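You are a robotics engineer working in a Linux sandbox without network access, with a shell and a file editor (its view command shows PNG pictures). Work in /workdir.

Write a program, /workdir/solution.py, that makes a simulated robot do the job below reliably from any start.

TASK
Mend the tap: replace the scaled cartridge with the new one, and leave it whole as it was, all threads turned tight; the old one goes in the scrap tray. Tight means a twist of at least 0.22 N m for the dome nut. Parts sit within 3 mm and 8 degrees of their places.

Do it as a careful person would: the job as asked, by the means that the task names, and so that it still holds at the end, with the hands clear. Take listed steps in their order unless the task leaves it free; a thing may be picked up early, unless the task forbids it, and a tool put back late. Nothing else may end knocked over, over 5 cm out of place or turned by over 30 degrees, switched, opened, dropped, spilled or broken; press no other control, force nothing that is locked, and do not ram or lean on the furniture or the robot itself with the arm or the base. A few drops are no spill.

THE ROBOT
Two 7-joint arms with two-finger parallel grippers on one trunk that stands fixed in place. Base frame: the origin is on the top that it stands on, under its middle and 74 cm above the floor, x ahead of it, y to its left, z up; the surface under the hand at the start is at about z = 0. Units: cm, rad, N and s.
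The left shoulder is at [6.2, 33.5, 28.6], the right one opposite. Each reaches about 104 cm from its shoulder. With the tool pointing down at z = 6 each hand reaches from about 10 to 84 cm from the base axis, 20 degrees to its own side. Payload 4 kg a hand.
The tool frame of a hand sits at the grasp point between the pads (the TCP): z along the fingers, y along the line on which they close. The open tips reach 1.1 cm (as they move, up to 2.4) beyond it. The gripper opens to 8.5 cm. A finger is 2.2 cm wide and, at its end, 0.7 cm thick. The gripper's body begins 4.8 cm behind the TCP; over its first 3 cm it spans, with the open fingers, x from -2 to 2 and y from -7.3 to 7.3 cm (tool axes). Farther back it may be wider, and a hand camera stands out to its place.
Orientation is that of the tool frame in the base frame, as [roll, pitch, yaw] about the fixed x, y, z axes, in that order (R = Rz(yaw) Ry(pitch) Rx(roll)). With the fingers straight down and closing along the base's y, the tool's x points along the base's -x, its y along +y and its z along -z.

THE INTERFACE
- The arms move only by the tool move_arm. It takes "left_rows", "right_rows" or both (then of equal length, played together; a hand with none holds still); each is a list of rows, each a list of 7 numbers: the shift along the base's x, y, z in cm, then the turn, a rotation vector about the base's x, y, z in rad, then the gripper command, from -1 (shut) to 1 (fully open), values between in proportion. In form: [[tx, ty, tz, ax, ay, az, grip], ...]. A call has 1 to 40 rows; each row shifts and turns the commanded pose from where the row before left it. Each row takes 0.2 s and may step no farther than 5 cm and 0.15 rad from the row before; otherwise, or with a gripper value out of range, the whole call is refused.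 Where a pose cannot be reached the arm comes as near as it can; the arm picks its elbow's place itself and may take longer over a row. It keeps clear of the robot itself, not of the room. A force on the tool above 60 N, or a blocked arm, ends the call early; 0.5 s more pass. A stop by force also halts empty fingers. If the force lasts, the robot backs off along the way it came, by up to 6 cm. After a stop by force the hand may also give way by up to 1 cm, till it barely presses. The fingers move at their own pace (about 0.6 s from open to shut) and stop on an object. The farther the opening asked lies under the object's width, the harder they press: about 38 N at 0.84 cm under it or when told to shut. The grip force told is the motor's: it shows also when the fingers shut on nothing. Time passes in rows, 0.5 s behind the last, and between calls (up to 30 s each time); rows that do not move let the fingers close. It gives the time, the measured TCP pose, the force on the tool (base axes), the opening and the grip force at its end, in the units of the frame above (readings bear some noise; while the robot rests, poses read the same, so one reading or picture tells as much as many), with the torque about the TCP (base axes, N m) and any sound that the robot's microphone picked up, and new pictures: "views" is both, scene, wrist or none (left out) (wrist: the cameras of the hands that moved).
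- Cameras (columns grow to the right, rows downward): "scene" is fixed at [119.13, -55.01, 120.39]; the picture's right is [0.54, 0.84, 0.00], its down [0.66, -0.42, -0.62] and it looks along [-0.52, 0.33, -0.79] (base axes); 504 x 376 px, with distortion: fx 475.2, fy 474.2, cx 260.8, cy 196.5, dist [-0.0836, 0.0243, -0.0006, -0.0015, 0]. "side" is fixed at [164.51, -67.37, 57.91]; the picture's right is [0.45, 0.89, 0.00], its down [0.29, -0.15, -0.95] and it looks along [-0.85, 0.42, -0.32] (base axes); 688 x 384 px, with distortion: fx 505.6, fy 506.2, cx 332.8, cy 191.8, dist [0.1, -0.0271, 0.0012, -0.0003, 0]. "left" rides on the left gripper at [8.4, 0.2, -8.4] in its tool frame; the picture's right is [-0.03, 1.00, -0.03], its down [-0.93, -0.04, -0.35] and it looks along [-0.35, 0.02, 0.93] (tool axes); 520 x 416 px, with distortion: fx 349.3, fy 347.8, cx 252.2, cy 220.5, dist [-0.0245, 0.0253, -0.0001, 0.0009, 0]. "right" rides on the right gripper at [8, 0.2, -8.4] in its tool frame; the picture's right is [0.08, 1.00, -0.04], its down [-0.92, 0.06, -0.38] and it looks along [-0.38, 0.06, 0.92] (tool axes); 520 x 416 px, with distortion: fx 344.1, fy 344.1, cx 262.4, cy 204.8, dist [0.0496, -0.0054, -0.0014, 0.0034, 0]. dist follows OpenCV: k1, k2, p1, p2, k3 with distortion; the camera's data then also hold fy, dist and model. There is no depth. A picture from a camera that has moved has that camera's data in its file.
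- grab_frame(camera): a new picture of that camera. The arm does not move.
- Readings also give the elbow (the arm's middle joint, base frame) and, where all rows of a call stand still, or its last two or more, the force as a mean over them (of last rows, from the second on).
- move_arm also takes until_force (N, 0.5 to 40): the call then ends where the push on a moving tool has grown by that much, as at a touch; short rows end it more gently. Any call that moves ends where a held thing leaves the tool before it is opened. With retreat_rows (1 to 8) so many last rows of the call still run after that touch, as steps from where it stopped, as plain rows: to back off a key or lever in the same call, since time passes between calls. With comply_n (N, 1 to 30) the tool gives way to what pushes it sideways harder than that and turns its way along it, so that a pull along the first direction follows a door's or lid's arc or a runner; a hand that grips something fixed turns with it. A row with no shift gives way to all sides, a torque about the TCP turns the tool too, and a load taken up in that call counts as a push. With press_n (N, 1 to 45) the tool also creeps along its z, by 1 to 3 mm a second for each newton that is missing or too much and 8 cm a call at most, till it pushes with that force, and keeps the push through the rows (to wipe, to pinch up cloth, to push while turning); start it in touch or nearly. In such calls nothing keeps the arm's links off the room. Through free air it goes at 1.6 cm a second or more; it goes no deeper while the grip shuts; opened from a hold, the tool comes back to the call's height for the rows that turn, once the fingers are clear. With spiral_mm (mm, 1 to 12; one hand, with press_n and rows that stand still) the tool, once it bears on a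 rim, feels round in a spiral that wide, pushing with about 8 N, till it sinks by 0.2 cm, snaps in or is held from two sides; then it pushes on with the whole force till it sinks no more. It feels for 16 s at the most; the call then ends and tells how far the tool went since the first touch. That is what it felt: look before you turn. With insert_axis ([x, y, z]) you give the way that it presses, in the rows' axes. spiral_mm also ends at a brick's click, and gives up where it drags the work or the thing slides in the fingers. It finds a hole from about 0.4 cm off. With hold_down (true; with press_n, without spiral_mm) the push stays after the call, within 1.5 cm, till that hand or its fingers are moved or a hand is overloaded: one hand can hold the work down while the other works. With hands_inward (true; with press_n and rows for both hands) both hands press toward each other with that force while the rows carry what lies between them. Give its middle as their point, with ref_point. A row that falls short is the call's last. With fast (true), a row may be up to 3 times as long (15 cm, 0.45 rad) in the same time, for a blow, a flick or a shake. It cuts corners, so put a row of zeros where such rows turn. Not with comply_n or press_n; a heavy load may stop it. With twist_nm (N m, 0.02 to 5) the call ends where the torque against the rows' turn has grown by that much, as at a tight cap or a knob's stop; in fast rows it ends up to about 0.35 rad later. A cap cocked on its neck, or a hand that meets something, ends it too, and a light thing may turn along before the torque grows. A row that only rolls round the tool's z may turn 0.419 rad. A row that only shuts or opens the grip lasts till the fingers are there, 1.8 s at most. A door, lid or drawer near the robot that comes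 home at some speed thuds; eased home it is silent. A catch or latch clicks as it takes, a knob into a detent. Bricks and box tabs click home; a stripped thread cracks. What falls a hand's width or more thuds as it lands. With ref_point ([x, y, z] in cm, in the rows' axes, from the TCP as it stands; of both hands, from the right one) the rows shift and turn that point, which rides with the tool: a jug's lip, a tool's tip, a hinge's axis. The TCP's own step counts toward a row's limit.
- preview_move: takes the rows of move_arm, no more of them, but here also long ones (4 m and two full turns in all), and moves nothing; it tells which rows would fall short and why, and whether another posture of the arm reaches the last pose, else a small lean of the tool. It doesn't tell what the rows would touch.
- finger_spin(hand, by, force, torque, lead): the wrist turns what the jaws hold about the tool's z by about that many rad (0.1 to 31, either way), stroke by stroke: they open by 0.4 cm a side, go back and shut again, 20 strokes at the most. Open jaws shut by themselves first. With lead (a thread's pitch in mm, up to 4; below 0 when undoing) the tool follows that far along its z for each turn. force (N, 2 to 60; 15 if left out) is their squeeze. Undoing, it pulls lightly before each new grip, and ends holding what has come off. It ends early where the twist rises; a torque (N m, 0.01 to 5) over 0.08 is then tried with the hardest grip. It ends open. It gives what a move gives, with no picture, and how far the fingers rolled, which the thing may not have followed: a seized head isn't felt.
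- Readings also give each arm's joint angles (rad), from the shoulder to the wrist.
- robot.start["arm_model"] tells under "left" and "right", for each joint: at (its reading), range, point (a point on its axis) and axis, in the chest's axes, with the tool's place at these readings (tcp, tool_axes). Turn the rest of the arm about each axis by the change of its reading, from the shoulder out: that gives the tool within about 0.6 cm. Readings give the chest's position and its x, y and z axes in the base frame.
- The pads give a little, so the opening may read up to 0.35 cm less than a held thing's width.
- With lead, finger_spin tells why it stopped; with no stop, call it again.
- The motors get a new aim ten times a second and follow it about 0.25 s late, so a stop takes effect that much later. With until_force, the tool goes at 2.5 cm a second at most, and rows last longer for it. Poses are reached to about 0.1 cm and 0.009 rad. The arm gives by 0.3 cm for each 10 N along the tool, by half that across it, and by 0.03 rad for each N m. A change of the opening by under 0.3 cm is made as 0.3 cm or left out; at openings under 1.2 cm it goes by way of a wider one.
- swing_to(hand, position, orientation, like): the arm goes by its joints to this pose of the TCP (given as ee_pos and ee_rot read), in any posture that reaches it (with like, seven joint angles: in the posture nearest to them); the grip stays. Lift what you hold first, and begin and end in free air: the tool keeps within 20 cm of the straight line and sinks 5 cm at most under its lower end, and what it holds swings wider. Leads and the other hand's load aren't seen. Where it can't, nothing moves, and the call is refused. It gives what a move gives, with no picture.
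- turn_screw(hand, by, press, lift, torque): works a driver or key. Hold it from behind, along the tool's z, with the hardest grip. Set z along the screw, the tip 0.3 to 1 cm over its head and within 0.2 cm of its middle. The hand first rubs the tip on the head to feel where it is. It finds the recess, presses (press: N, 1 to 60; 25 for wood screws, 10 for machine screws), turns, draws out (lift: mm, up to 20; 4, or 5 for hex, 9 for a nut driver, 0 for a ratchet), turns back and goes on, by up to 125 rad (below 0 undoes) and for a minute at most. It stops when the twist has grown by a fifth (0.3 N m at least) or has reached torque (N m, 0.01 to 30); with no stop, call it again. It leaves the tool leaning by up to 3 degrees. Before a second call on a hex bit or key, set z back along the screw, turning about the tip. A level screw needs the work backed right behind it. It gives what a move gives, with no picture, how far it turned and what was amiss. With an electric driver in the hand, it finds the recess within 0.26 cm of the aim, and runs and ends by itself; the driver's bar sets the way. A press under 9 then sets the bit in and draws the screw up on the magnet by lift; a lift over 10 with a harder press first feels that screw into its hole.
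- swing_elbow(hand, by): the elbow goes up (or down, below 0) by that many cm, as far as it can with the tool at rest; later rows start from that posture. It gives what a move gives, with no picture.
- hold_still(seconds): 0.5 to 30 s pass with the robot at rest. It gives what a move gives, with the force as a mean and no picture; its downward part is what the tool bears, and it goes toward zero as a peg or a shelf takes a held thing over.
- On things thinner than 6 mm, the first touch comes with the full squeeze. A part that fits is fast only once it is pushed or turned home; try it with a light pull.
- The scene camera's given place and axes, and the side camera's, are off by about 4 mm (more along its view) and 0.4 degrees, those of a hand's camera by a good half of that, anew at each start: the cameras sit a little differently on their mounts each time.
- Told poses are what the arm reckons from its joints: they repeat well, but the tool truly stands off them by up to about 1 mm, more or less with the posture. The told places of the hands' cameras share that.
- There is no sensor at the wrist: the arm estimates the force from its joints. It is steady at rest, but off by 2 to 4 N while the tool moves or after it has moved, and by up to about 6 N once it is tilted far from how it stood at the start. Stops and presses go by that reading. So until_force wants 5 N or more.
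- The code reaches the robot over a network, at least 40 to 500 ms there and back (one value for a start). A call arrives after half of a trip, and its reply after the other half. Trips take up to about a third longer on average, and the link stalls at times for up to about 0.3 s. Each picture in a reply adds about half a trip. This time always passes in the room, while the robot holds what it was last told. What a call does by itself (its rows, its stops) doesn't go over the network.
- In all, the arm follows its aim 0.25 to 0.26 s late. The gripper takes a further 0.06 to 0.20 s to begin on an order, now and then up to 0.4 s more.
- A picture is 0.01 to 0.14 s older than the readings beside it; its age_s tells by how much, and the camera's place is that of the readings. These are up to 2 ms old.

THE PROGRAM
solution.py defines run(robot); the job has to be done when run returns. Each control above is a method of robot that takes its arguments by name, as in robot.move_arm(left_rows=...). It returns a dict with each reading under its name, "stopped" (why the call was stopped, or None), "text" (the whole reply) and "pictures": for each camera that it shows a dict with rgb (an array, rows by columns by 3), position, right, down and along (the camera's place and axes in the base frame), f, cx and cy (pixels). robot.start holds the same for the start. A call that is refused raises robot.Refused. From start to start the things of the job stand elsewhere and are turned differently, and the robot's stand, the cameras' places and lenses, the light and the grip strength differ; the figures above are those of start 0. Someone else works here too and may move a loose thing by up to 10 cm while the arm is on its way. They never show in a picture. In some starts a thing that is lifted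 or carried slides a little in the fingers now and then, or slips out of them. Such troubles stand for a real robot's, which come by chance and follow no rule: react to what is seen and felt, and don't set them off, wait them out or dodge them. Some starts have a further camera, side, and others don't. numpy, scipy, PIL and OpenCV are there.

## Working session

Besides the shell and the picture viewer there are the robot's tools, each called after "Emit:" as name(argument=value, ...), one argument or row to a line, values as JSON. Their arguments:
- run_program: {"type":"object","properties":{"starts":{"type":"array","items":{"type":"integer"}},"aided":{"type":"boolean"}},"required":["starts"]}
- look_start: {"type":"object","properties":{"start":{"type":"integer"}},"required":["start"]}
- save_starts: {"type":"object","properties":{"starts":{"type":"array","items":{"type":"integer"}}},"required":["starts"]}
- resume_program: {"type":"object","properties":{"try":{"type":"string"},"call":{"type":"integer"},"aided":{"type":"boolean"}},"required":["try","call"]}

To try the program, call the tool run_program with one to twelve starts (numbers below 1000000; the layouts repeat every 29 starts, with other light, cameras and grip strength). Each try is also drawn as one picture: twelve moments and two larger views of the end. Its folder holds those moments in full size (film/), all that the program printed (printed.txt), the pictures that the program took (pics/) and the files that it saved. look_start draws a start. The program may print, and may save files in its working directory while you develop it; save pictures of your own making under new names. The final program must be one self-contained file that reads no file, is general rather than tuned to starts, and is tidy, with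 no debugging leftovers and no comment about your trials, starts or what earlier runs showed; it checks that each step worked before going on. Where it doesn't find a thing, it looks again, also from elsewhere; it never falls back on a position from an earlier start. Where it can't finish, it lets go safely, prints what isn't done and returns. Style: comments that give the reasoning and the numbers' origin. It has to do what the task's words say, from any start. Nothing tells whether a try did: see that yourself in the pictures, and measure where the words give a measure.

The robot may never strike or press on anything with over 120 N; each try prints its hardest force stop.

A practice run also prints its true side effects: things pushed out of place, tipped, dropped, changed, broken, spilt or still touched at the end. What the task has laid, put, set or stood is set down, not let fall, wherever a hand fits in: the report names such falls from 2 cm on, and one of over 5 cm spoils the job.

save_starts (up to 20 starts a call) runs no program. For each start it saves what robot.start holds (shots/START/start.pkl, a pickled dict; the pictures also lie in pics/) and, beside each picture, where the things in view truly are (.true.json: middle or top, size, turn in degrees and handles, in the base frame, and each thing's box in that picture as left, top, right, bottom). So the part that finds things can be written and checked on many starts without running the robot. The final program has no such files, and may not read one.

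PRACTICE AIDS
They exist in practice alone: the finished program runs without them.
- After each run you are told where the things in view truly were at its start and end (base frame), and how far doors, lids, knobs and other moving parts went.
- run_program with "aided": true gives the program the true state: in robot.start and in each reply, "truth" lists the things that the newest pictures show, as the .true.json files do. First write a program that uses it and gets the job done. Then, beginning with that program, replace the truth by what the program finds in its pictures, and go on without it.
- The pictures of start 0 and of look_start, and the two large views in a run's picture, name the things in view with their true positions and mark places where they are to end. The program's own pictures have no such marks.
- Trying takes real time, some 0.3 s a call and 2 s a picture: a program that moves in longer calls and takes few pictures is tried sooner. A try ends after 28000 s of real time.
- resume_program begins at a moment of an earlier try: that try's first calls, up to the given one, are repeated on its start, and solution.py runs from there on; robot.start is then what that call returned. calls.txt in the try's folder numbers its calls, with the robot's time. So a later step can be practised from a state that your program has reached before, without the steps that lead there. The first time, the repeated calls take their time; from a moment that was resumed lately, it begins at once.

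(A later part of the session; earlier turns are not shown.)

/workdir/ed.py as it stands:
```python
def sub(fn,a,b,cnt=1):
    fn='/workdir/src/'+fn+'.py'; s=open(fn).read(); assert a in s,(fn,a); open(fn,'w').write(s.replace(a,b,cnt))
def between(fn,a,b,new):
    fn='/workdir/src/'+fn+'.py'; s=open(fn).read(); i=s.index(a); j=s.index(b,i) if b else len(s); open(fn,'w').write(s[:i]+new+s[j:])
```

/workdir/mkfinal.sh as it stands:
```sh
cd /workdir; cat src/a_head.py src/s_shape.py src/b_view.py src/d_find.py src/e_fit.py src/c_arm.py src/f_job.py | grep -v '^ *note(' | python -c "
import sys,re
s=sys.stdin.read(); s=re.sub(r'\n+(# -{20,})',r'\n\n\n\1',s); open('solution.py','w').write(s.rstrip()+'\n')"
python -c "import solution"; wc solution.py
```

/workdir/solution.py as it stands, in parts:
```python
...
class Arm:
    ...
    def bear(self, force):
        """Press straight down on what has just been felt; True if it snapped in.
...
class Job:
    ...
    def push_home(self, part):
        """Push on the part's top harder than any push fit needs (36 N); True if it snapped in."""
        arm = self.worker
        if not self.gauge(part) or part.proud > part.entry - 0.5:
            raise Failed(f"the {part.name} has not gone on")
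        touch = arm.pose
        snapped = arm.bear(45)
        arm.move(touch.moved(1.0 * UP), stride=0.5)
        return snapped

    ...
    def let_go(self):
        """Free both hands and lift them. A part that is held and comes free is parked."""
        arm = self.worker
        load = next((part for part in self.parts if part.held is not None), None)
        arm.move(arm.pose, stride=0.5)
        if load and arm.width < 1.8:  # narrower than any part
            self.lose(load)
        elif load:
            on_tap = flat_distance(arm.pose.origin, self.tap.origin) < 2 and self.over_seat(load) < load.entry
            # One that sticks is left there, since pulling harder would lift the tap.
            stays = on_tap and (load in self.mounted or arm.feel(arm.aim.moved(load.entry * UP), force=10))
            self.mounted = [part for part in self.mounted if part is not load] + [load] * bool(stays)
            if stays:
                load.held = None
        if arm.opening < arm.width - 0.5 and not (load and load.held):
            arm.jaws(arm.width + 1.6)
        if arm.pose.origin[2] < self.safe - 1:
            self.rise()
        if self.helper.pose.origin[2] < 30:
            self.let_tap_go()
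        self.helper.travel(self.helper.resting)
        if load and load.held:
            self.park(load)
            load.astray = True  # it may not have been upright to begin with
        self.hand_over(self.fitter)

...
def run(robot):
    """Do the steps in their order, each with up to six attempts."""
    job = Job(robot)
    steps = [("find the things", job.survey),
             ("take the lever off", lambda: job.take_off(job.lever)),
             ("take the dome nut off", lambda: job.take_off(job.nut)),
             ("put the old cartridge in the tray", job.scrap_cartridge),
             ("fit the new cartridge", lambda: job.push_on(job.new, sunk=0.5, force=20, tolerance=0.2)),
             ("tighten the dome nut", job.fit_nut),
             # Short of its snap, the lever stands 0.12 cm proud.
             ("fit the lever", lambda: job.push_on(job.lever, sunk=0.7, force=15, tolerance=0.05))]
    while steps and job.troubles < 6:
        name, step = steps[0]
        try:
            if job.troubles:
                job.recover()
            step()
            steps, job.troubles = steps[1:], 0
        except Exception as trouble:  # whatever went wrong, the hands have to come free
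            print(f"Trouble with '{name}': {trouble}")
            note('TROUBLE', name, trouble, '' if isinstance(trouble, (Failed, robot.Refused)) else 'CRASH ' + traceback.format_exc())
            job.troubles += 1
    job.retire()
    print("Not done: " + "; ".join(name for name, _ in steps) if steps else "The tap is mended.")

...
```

```bash
cd /workdir && python - <<'E'
from ed import *
sub('f_job','''        snapped = arm.bear(45)
''','''        snapped = arm.bear(40)
        with contextlib.suppress(Failed):  # a far-stretched arm counts as blocked before this
            snapped = snapped or arm.bear(46)
''')
sub('f_job','each with up to six attempts','each with up to ten attempts')
sub('f_job','job.troubles < 6','job.troubles < 10')
sub('f_job','''        if load and arm.width < 1.8:  # narrower than any part
''','''        # No part is gripped where it is under 1.8 wide, but a carried cartridge may hang by its stem.
        if load and arm.width < (1.8 if load in self.mounted else 0.5):
''')
E
rm -rf src_v7; cp -r src src_v7; sh mkfinal.sh; cp solution.py final_v7.py; awk 'length>120' solution.py; grep -n "note\|truth\|PX\|open(" solution.py; python -m pyflakes solution.py 2>/dev/null; diff final_v6.py final_v7.py | grep '^>' | head -150
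```

```text
  1985  12355 101008 solution.py
> def turn_between(first, second):
>     """The rotation vector that takes one set of axes to another."""
>     return Rotation.from_matrix(second @ first.T).as_rotvec()
> 
> 
>         self.inland = depth(holes)
>         return self.step(pose.origin - self.aim.origin, turn_between(self.aim.axes, pose.axes), **options)
>             tilt = turn_between(self.pose.axes, turn_z(twist) @ start.axes)
>     def follow(self, way):
>         """Go along a straight way. Where the tool leans, swings keep the arm in the planned posture."""
>         self.move(way[0], stride=1.5)
>         self.raise_elbow()
>         if all(via.axes[2, 2] < -0.99 for via in way):
>             self.move(way[-1])
>         else:
>             for via in way[1:]:
>                 self.swing(via)
> 
>         # A hand that is down round the nut hides and shades the clearest edges.
>         expected = self.tap_score * (1.0 if self.worker.pose.origin[2] > self.safe - 5 else 0.6)
>         if fit.score < 0.7 * expected:
>         if fit.score < 0.5 * expected:
>     def short_way(self, part, tool):
>         """From the table to another place on it, a part need not be lifted over the tap's height.
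>         Gives the poses of the straight way at 2 cm over the slab's height, if that is free."""
>         arm = self.worker
>         shift, spin = tool.origin - arm.aim.origin, turn_between(arm.aim.axes, tool.axes)
>         count = int(max(np.linalg.norm(shift) / 5, np.linalg.norm(spin) / 0.25)) + 2  # too short to sag
>         way = [arm.aim.moved(share * shift, share * spin) for share in np.linspace(0, 1, count)]
>         lowest = min(part.floor(via * part.held, self.scale)[2] for via in way)
>         way = [via.moved((self.level + 5 - lowest) * UP) for via in way]
>         leaps = np.diff([arm.posture(via) for via in way], axis=0)
>         if way[0].origin[2] > self.safe - 3 or min(map(arm.room, way)) < -0.05 or np.abs(leaps).max() > 0.6:
>             return []
>         load = np.vstack([part.balls(via * part.held) for via in way[1:]])
>         clear = min(gap(load, self.obstacles()), self.table.gap(load), *map(self.clearance, way))
>         return way if clear > 0.5 else []
> 
>         bare table all round, then the distance from the table's edge, then an easy reach and a short
>         way. The helper's lane stays free."""
>         for spot, bare, inland in zip(spots, self.table.bare_radius(spots), self.table.at(self.table.inland, spots)):
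>                         found.append((4 * clear + 3 * min(bare, 9) + min(inland, 25) - awkward - 0.7 * rank
>             short = self.short_way(part, item[1])
>             way = short or arm.way(arm.posture(self.lifted(arm.aim)), self.lifted(item[1]), 0.2)
>             return item[0] + 10 * bool(short) + 4 * min(3, self.approach(item[1]), *map(self.clearance, way))
>         snapped = arm.bear(40)
>         with contextlib.suppress(Failed):  # a far-stretched arm counts as blocked before this
>             snapped = snapped or arm.bear(46)
>         arm, tool = self.worker, self.placing(part, *place)
>         way = self.short_way(part, tool)
>         if way:
>             arm.follow(way)
>         else:
>             self.rise()
>             arm.travel(self.lifted(tool))
>         """Take hold of a part as it lies; gives the turn toward upright that the grip allows."""
>         """Take hold of a part with the tool upright. One that only a leaning tool reaches is parked first."""
>     def bring(self, part, roll):
>         """Carry the held part from the table to over the tap; it goes up only beside the slab."""
>         arm, tap = self.worker, self.tap.origin
>         side = heading(bearing(arm.aim.origin - tap))
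>         for far in np.arange(14, flat_distance(arm.aim.origin, tap) + 2, 4):
>             way = self.short_way(part, Pose(at_height(tap + far * side, arm.aim.origin[2]), tool_axes(roll)))
>             if way:
>                 arm.follow(way)
>                 break
>         self.rise()
>         self.over_tap(roll)
> 
>     def straighten(self, lever):
>         """The lever has about 6 degrees of play on its stem, and may turn as it is let go.
>         Its direction is seen to 3 degrees, so only what is clearly more is turned back."""
>         arm, views, seat = self.worker, [self.look()], self.seat(lever).moved(lever.proud * UP)
>         turned = [seat.moved(0, angle * DEG * UP) for angle in range(-12, 13, 2)]
>         fit = best_fit(Fit(views, LEVER, pose, self.scale, [0.1, 0.1, 0, 0, 0, 0.05], 0.2)
>                        for pose in scan(views, LEVER, turned, self.scale, square(0.2, 0.1))[:3] + [seat])
>         askew = wrap(fit.pose.yaw - seat.yaw)
>         if abs(askew) > 4.5 * DEG and fit.score > lever.plain:
>             self.take(lever, seat, self.grip_pose(lever, seat, turn_z(askew) @ arm.aim.axes))
>             arm.step(spin=-0.8 * askew * UP, turn_stride=0.03)
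>             self.release(lever)
> 
>             self.rise()
>             self.bring(part, (self.seat(part) * part.held.inverse()).yaw)
>             if part is self.lever:
>                 self.straighten(part)
>             self.bring(nut, self.averted(self.worker))
>         # No part is gripped where it is under 1.8 wide, but a carried cartridge may hang by its stem.
>         if load and arm.width < (1.8 if load in self.mounted else 0.5):
>                 # A part that has to wait must not lie where the hands work on the tap.
>                 if flat_distance(part.pose.origin, self.tap.origin) < 15 and self.old in self.mounted:
>                     self.park(part, self.retrieve(part))
>     """Do the steps in their order, each with up to ten attempts."""
>     while steps and job.troubles < 10:
```

Emit:
run_program(
  starts=[4002,4003,4004,4005,4006,4007,4008,4009,4010,4011,4012,4013],
)

```text
start 4002: the simulator could not run this start; take another

start 4003: the simulator could not run this start; take another

start 4004: the simulator could not run this start; take another

start 4005: the simulator could not run this start; take another

start 4006: the simulator could not run this start; take another

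start 4007: the simulator could not run this start; take another

start 4008: the simulator could not run this start; take another

start 4009: the simulator could not run this start; take another

start 4010: the simulator could not run this start; take another

start 4011: the simulator could not run this start; take another

start 4012: the simulator could not run this start; take another

start 4013: the simulator could not run this start; take another
```

```bash
cd /workdir; cmp solution.py final_v7.py && python -c "import solution; print('imports', solution.run)"; ls runs | tail -3; df -h /workdir | tail -1
```

```text
imports <function run at 0x7f858d8c63e0>
039_start4011
039_start4012
039_start4013
/dev/vda        252G  9.0G   73G  12% /
```

Emit:
run_program(
  starts=[4014,4015,4016,4017,4018,4019,4020,4021,4022,4023,4024,4025],
)

```text
start 4014: the program ran to its end; ended at 1763 s after 828 calls; force stops 0; side effects: none; picture: runs/040_start4014/film.png
truly, at the start (base frame, cm): mixer tap body middle [33.8, -8.0, 4.8], turned 91.0 degrees; new cartridge middle [25.2, -27.2, 2.7], turned 87.0 degrees; dome nut middle [33.8, -9.9, 10.4], turned 29.0 degrees; tap lever middle [33.8, -7.1, 13.4], turned 91.0 degrees; scrap tray top [19.4, 15.2, -0.1], turned 115.0 degrees
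truly, at the end (base frame, cm): mixer tap body middle [33.9, -7.9, 4.8], turned 89.0 degrees; new cartridge middle [33.9, -9.7, 10.6], turned 92.0 degrees; dome nut middle [33.9, -9.8, 10.3], turned -151.0 degrees; tap lever middle [33.9, -7.0, 13.4], turned 89.0 degrees; scaled cartridge middle [19.5, 14.3, 3.1], turned 0.0 degrees; scrap tray top [19.4, 15.2, -0.1], turned 115.0 degrees
Trouble with 'tighten the dome nut': the left arm was stopped: stopped in row 1 (left hand): the held thing left the tool; the commanded pose is now the measured one
Trouble with 'tighten the dome nut': the left arm was stopped: stopped in row 7 (left hand): the held thing left the tool; the commanded pose is now the measured one
Trouble with 'tighten the dome nut': the dome nut does not go on
The tap is mended.

start 4015: the program ran to its end; ended at 808 s after 454 calls; force stops 0; side effects: none; picture: runs/040_start4015/film.png
truly, at the start (base frame, cm): mixer tap body middle [46.9, 23.9, 5.3], turned -178.0 degrees; new cartridge middle [66.8, 21.0, 2.9], turned -157.0 degrees; dome nut middle [49.0, 23.9, 11.1], turned -178.0 degrees; tap lever middle [45.9, 23.8, 14.6], turned -178.0 degrees; scrap tray top [24.8, 13.3, -0.1], turned -179.0 degrees; mixer tap leaflet middle [46.9, -17.7, 12.7], turned 174.0 degrees; scrap tray middle [24.8, 13.3, 0.6], turned -179.0 degrees
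truly, at the end (base frame, cm): mixer tap body middle [46.4, 25.7, 5.3], turned -178.0 degrees; new cartridge middle [48.3, 25.7, 11.4], turned -176.0 degrees; dome nut middle [48.5, 25.7, 11.1], turned -161.0 degrees; tap lever middle [45.4, 25.6, 14.6], turned -178.0 degrees; scaled cartridge middle [25.0, 13.3, 3.3], turned 83.0 degrees; scrap tray top [24.8, 13.3, -0.1], turned -179.0 degrees; baby muslin middle [12.0, -71.9, 13.5], its own corners [[25.7, -57.9, 13.4], [-2.2, -58.2, 13.6], [-1.2, -85.5, 13.4], [25.6, -85.5, 13.6]], 100% lying open; ironing board middle [9.0, -71.9, -30.7], turned -179.0 degrees
The tap is mended.

start 4016: the program ran to its end; ended at 903 s after 498 calls; force stops 0; side effects: none; picture: runs/040_start4016/film.png
truly, at the start (base frame, cm): mixer tap body middle [56.4, 12.2, 5.1], turned 179.0 degrees; new cartridge middle [77.2, 0.1, 2.8], turned 161.0 degrees; dome nut middle [58.3, 12.2, 10.7], turned 179.0 degrees; tap lever middle [55.4, 12.2, 14.0], turned 179.0 degrees; scrap tray top [27.6, 7.0, -0.1], turned -148.0 degrees; mixer tap leaflet middle [44.5, -29.3, 12.8], turned 179.0 degrees; scrap tray middle [27.6, 7.0, 0.6], turned -148.0 degrees
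truly, at the end (base frame, cm): mixer tap body middle [56.4, 12.3, 5.1], turned 179.0 degrees; new cartridge middle [58.2, 12.2, 11.0], turned 178.0 degrees; dome nut middle [58.3, 12.2, 10.7], turned -51.0 degrees; tap lever middle [55.4, 12.3, 14.0], turned 179.0 degrees; scaled cartridge middle [27.7, 7.0, 3.2], turned -120.0 degrees; scrap tray top [27.6, 7.0, -0.1], turned -148.0 degrees; baby muslin middle [0.2, -74.6, 13.5], its own corners [[16.6, -63.8, 13.5], [-10.7, -58.2, 13.6], [-15.5, -85.2, 13.5], [10.7, -90.8, 13.6]], 100% lying open; ironing board middle [-2.7, -74.1, -30.6], turned 169.0 degrees
The tap is mended.

start 4017: the program ran to its end; ended at 859 s after 490 calls; force stops 0; side effects: none; picture: runs/040_start4017/film.png
truly, at the start (base frame, cm): mixer tap body middle [63.1, 21.3, 5.0], turned 172.0 degrees; new cartridge middle [77.3, 9.7, 2.6], turned -177.0 degrees; dome nut middle [65.0, 21.0, 10.7], turned -126.0 degrees; tap lever middle [62.1, 21.5, 14.0], turned 172.0 degrees; scrap tray top [28.6, 10.8, -0.3], turned 133.0 degrees; scrap tray middle [28.6, 10.8, 0.4], turned 133.0 degrees; mixer tap leaflet middle [52.3, -24.1, 12.6], turned -174.0 degrees
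truly, at the end (base frame, cm): mixer tap body middle [63.1, 21.3, 5.0], turned 172.0 degrees; new cartridge middle [64.9, 21.1, 11.0], turned 171.0 degrees; dome nut middle [65.0, 21.0, 10.7], turned -1.0 degrees; tap lever middle [62.1, 21.5, 14.0], turned 171.0 degrees; scaled cartridge middle [29.2, 10.4, 3.0], turned -127.0 degrees; scrap tray top [28.6, 10.8, -0.3], turned 133.0 degrees; baby muslin middle [7.4, -72.8, 13.3], its own corners [[22.8, -60.6, 13.3], [-4.9, -57.4, 13.4], [-7.3, -84.6, 13.3], [19.3, -88.0, 13.4]], 100% lying open; ironing board middle [4.5, -72.4, -30.8], turned 174.0 degrees
Trouble with 'take the dome nut off': the left arm was stopped: stopped (left hand): the held thing left the tool; the commanded pose is now the measured one
The tap is mended.

start 4018: the program ran to its end; ended at 862 s after 472 calls; force stops 0; side effects: none; picture: runs/040_start4018/film.png
truly, at the start (base frame, cm): mixer tap body middle [53.4, 23.7, 5.2], turned 175.0 degrees; new cartridge middle [71.1, 4.4, 2.9], turned 170.0 degrees; dome nut middle [55.3, 23.5, 10.8], turned 175.0 degrees; tap lever middle [52.4, 23.8, 14.1], turned 175.0 degrees; scaled cartridge middle [55.1, 23.5, 11.1], turned 175.0 degrees; scrap tray top [24.3, 11.5, 0.1], turned 158.0 degrees; mixer tap leaflet middle [43.1, -24.0, 12.9], turned 172.0 degrees; scrap tray middle [24.3, 11.5, 0.8], turned 158.0 degrees
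truly, at the end (base frame, cm): mixer tap body middle [53.3, 23.9, 5.2], turned 175.0 degrees; new cartridge middle [55.1, 23.8, 11.1], turned 175.0 degrees; dome nut middle [55.3, 23.7, 10.8], turned 141.0 degrees; tap lever middle [52.4, 24.0, 14.1], turned 174.0 degrees; scaled cartridge middle [24.6, 11.8, 3.3], turned 77.0 degrees; scrap tray top [24.4, 11.5, 0.1], turned 158.0 degrees; baby muslin middle [-5.0, -69.0, 13.6], its own corners [[11.2, -58.1, 13.6], [-16.1, -52.7, 13.8], [-20.7, -79.7, 13.6], [5.6, -85.1, 13.8]], 100% lying open
The tap is mended.

start 4019: the program ran to its end; ended at 750 s after 429 calls; force stops 0; side effects: none; picture: runs/040_start4019/film.png
truly, at the start (base frame, cm): mixer tap body middle [26.5, -30.7, 5.4], turned 13.0 degrees; new cartridge middle [18.7, -20.9, 3.0], turned -9.0 degrees; dome nut middle [24.5, -31.1, 11.1], turned 13.0 degrees; tap lever middle [27.4, -30.5, 14.5], turned 13.0 degrees; scaled cartridge middle [24.7, -31.1, 11.4], turned 13.0 degrees; scrap tray top [68.1, -9.8, 0.1], turned 12.0 degrees; mixer tap leaflet middle [42.5, 24.2, 13.0], turned 22.0 degrees
truly, at the end (base frame, cm): mixer tap body middle [26.4, -30.7, 5.4], turned 13.0 degrees; new cartridge middle [24.7, -31.1, 11.4], turned 13.0 degrees; dome nut middle [24.5, -31.1, 11.1], turned 45.0 degrees; tap lever middle [27.4, -30.4, 14.5], turned 13.0 degrees; scaled cartridge middle [67.8, -9.4, 3.5], turned 51.0 degrees; scrap tray top [68.1, -9.8, 0.1], turned 12.0 degrees
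The tap is mended.

start 4020: the program ran to its end; ended at 843 s after 473 calls; force stops 0; side effects: none; picture: runs/040_start4020/film.png
truly, at the start (base frame, cm): mixer tap body middle [29.2, 1.6, 5.1], turned 86.0 degrees; new cartridge middle [14.6, -16.3, 2.7], turned 64.0 degrees; dome nut middle [29.0, -0.5, 11.0], turned 86.0 degrees; tap lever middle [29.2, 2.6, 14.4], turned 86.0 degrees; scrap tray top [22.0, 32.0, -0.4], turned 82.0 degrees; scrap tray middle [22.0, 32.0, 0.3], turned 82.0 degrees
truly, at the end (base frame, cm): mixer tap body middle [29.2, 1.6, 5.1], turned 86.0 degrees; new cartridge middle [29.0, -0.3, 11.3], turned 85.0 degrees; dome nut middle [29.0, -0.4, 11.0], turned 20.0 degrees; tap lever middle [29.2, 2.6, 14.4], turned 87.0 degrees; scaled cartridge middle [22.4, 31.7, 3.1], turned 42.0 degrees; scrap tray top [22.0, 32.0, -0.4], turned 82.0 degrees
The tap is mended.

start 4021: the program ran to its end; ended at 1011 s after 484 calls; force stops 0; side effects: none; picture: runs/040_start4021/film.png
truly, at the start (base frame, cm): mixer tap body middle [30.6, 33.6, 4.6], turned -148.0 degrees; new cartridge middle [58.9, 29.9, 2.4], turned 175.0 degrees; dome nut middle [32.2, 34.5, 10.0], turned -148.0 degrees; tap lever middle [29.8, 33.1, 13.1], turned -148.0 degrees; scrap tray top [13.1, 19.6, -0.3], turned -162.0 degrees; mixer tap leaflet middle [54.5, -8.2, 12.5], turned 180.0 degrees
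truly, at the end (base frame, cm): mixer tap body middle [30.7, 33.7, 4.6], turned -148.0 degrees; new cartridge middle [32.1, 34.6, 10.3], turned -148.0 degrees; dome nut middle [32.2, 34.7, 10.0], turned -113.0 degrees; tap lever middle [29.9, 33.2, 13.1], turned -148.0 degrees; scaled cartridge middle [13.6, 19.2, 2.8], turned 84.0 degrees; scrap tray top [13.1, 19.6, -0.3], turned -162.0 degrees; baby muslin middle [22.1, -71.1, 13.3], its own corners [[32.4, -54.4, 13.2], [5.3, -60.7, 13.4], [12.1, -87.2, 13.2], [38.3, -81.4, 13.4]], 100% lying open; ironing board middle [19.2, -71.8, -30.9], turned -167.0 degrees
The tap is mended.

start 4022: the program ran to its end; ended at 930 s after 493 calls; force stops 0; side effects: none; picture: runs/040_start4022/film.png
truly, at the start (base frame, cm): mixer tap body middle [51.6, 27.7, 5.0], turned -168.0 degrees; new cartridge middle [71.2, 19.0, 2.6], turned 158.0 degrees; dome nut middle [53.6, 28.1, 10.9], turned -86.0 degrees; tap lever middle [50.6, 27.5, 14.3], turned -168.0 degrees; scrap tray top [23.7, 15.3, -0.4], turned -144.0 degrees; mixer tap leaflet middle [45.4, -18.5, 12.5], turned 164.0 degrees; scrap tray middle [23.7, 15.3, 0.4], turned -144.0 degrees
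truly, at the end (base frame, cm): mixer tap body middle [51.7, 27.8, 5.0], turned -168.0 degrees; new cartridge middle [53.5, 28.1, 11.2], turned -169.0 degrees; dome nut middle [53.6, 28.2, 10.9], turned -119.0 degrees; tap lever middle [50.6, 27.6, 14.3], turned -169.0 degrees; scaled cartridge middle [23.9, 15.5, 3.0], turned 95.0 degrees; scrap tray top [23.7, 15.2, -0.4], turned -144.0 degrees; baby muslin middle [9.5, -71.9, 13.2], its own corners [[23.7, -58.3, 13.2], [-4.1, -57.6, 13.3], [-4.1, -85.0, 13.2], [22.7, -85.9, 13.3]], 100% lying open; ironing board middle [6.6, -71.8, -30.9], turned 179.0 degrees
The tap is mended.

start 4023: the program ran to its end; ended at 879 s after 459 calls; force stops 0; side effects: none; picture: runs/040_start4023/film.png
truly, at the start (base frame, cm): mixer tap body middle [30.4, -15.6, 5.0], turned 86.0 degrees; new cartridge middle [25.8, -38.4, 2.7], turned 115.0 degrees; dome nut middle [30.3, -17.6, 10.9], turned 162.0 degrees; tap lever middle [30.5, -14.6, 14.3], turned 86.0 degrees; scrap tray top [17.4, 10.6, -0.3], turned 64.0 degrees
truly, at the end (base frame, cm): mixer tap body middle [30.4, -15.6, 5.0], turned 86.0 degrees; new cartridge middle [30.3, -17.4, 11.2], turned 83.0 degrees; dome nut middle [30.3, -17.6, 10.9], turned -35.0 degrees; tap lever middle [30.5, -14.6, 14.3], turned 87.0 degrees; scaled cartridge middle [17.5, 10.6, 3.1], turned -132.0 degrees; scrap tray top [17.4, 10.6, -0.3], turned 64.0 degrees
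The tap is mended.

start 4024: the program ran to its end; ended at 883 s after 477 calls; force stops 0; side effects: none; picture: runs/040_start4024/film.png
truly, at the start (base frame, cm): mixer tap body middle [38.3, 36.2, 5.1], turned -160.0 degrees; new cartridge middle [66.4, 28.5, 2.8], turned 172.0 degrees; dome nut middle [40.2, 36.9, 10.9], turned -160.0 degrees; tap lever middle [37.4, 35.8, 14.3], turned -160.0 degrees; scrap tray top [18.1, 15.3, -0.2], turned -177.0 degrees; mixer tap leaflet middle [56.9, -8.9, 12.6], turned -151.0 degrees; scrap tray middle [18.1, 15.3, 0.5], turned -177.0 degrees
truly, at the end (base frame, cm): mixer tap body middle [38.4, 36.4, 5.1], turned -159.0 degrees; new cartridge middle [40.1, 37.1, 11.2], turned -160.0 degrees; dome nut middle [40.3, 37.1, 10.9], turned -94.0 degrees; tap lever middle [37.4, 36.1, 14.3], turned -160.0 degrees; scaled cartridge middle [17.6, 15.5, 3.2], turned 80.0 degrees; scrap tray top [18.1, 15.3, -0.2], turned -177.0 degrees; baby muslin middle [26.4, -70.7, 13.4], its own corners [[37.1, -54.2, 13.4], [9.8, -60.0, 13.5], [16.1, -86.6, 13.4], [42.4, -81.3, 13.5]], 100% lying open; ironing board middle [23.5, -71.3, -30.8], turned -168.0 degrees
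The tap is mended.

start 4025: the program ran to its end; ended at 745 s after 441 calls; force stops 0; side effects: none; picture: runs/040_start4025/film.png
truly, at the start (base frame, cm): mixer tap body middle [26.2, 2.1, 5.0], turned 85.0 degrees; new cartridge middle [15.5, -12.1, 2.8], turned 73.0 degrees; dome nut middle [26.1, 0.2, 10.5], turned -107.0 degrees; tap lever middle [26.3, 3.0, 13.6], turned 85.0 degrees; scrap tray top [25.8, 31.5, 0.0], turned 53.0 degrees; scrap tray middle [25.8, 31.5, 0.7], turned 53.0 degrees
truly, at the end (base frame, cm): mixer tap body middle [26.5, 2.2, 5.0], turned 83.0 degrees; new cartridge middle [26.3, 0.5, 10.7], turned 84.0 degrees; dome nut middle [26.2, 0.3, 10.4], turned 79.0 degrees; tap lever middle [26.6, 3.2, 13.6], turned 83.0 degrees; scaled cartridge middle [26.3, 31.1, 3.2], turned 37.0 degrees; scrap tray top [25.8, 31.5, 0.0], turned 53.0 degrees
The tap is mended.
```

```bash
cd /workdir && cmp solution.py final_v7.py && echo same && wc -l solution.py && python3 -m py_compile solution.py && echo compiles && grep -n -E "open\(|imwrite|imread|truth|pickle|\.save|np\.load|start [0-9]|trial|debug|TODO" solution.py; ls runs | tail -14; ls runs/040_start4014; cat runs/040_start4014/printed.txt | head -60
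```

```text
same
1985 solution.py
compiles
039_start4012
039_start4013
040_start4014
040_start4015
040_start4016
040_start4017
040_start4018
040_start4019
040_start4020
040_start4021
040_start4022
040_start4023
040_start4024
040_start4025
calls.txt
film
film.png
pics
printed.txt
solution.py
Trouble with 'tighten the dome nut': the left arm was stopped: stopped in row 1 (left hand): the held thing left the tool; the commanded pose is now the measured one
Trouble with 'tighten the dome nut': the left arm was stopped: stopped in row 7 (left hand): the held thing left the tool; the commanded pose is now the measured one
Trouble with 'tighten the dome nut': the dome nut does not go on
The tap is mended.
```

View /workdir/runs/040_start4014/film.png

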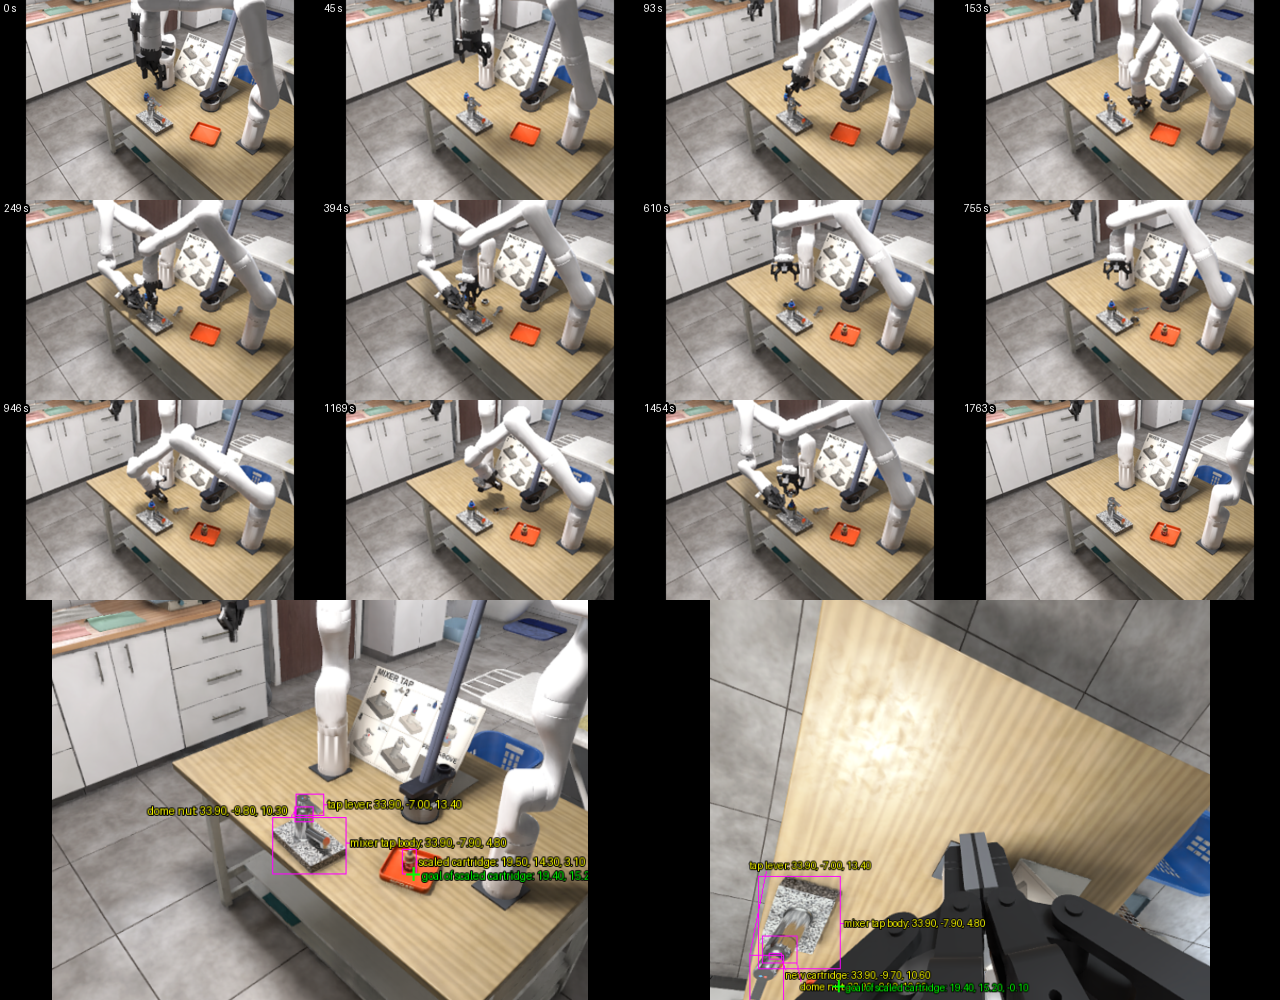

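```bash
cd /workdir && for d in runs/040_start40*; do cmp -s $d/solution.py solution.py && s=same || s=DIFFERENT; echo "$d $s | $(grep -c Trouble $d/printed.txt) troubles | $(tail -1 $d/printed.txt)"; done; grep -h Trouble runs/040_start40*/printed.txt
```

```text
runs/040_start4014 same | 3 troubles | The tap is mended.
runs/040_start4015 same | 0 troubles | The tap is mended.
runs/040_start4016 same | 0 troubles | The tap is mended.
runs/040_start4017 same | 1 troubles | The tap is mended.
runs/040_start4018 same | 0 troubles | The tap is mended.
runs/040_start4019 same | 0 troubles | The tap is mended.
runs/040_start4020 same | 0 troubles | The tap is mended.
runs/040_start4021 same | 0 troubles | The tap is mended.
runs/040_start4022 same | 0 troubles | The tap is mended.
runs/040_start4023 same | 0 troubles | The tap is mended.
runs/040_start4024 same | 0 troubles | The tap is mended.
runs/040_start4025 same | 0 troubles | The tap is mended.
Trouble with 'tighten the dome nut': the left arm was stopped: stopped in row 1 (left hand): the held thing left the tool; the commanded pose is now the measured one
Trouble with 'tighten the dome nut': the left arm was stopped: stopped in row 7 (left hand): the held thing left the tool; the commanded pose is now the measured one
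Trouble with 'tighten the dome nut': the dome nut does not go on
Trouble with 'take the dome nut off': the left arm was stopped: stopped (left hand): the held thing left the tool; the commanded pose is now the measured one
```

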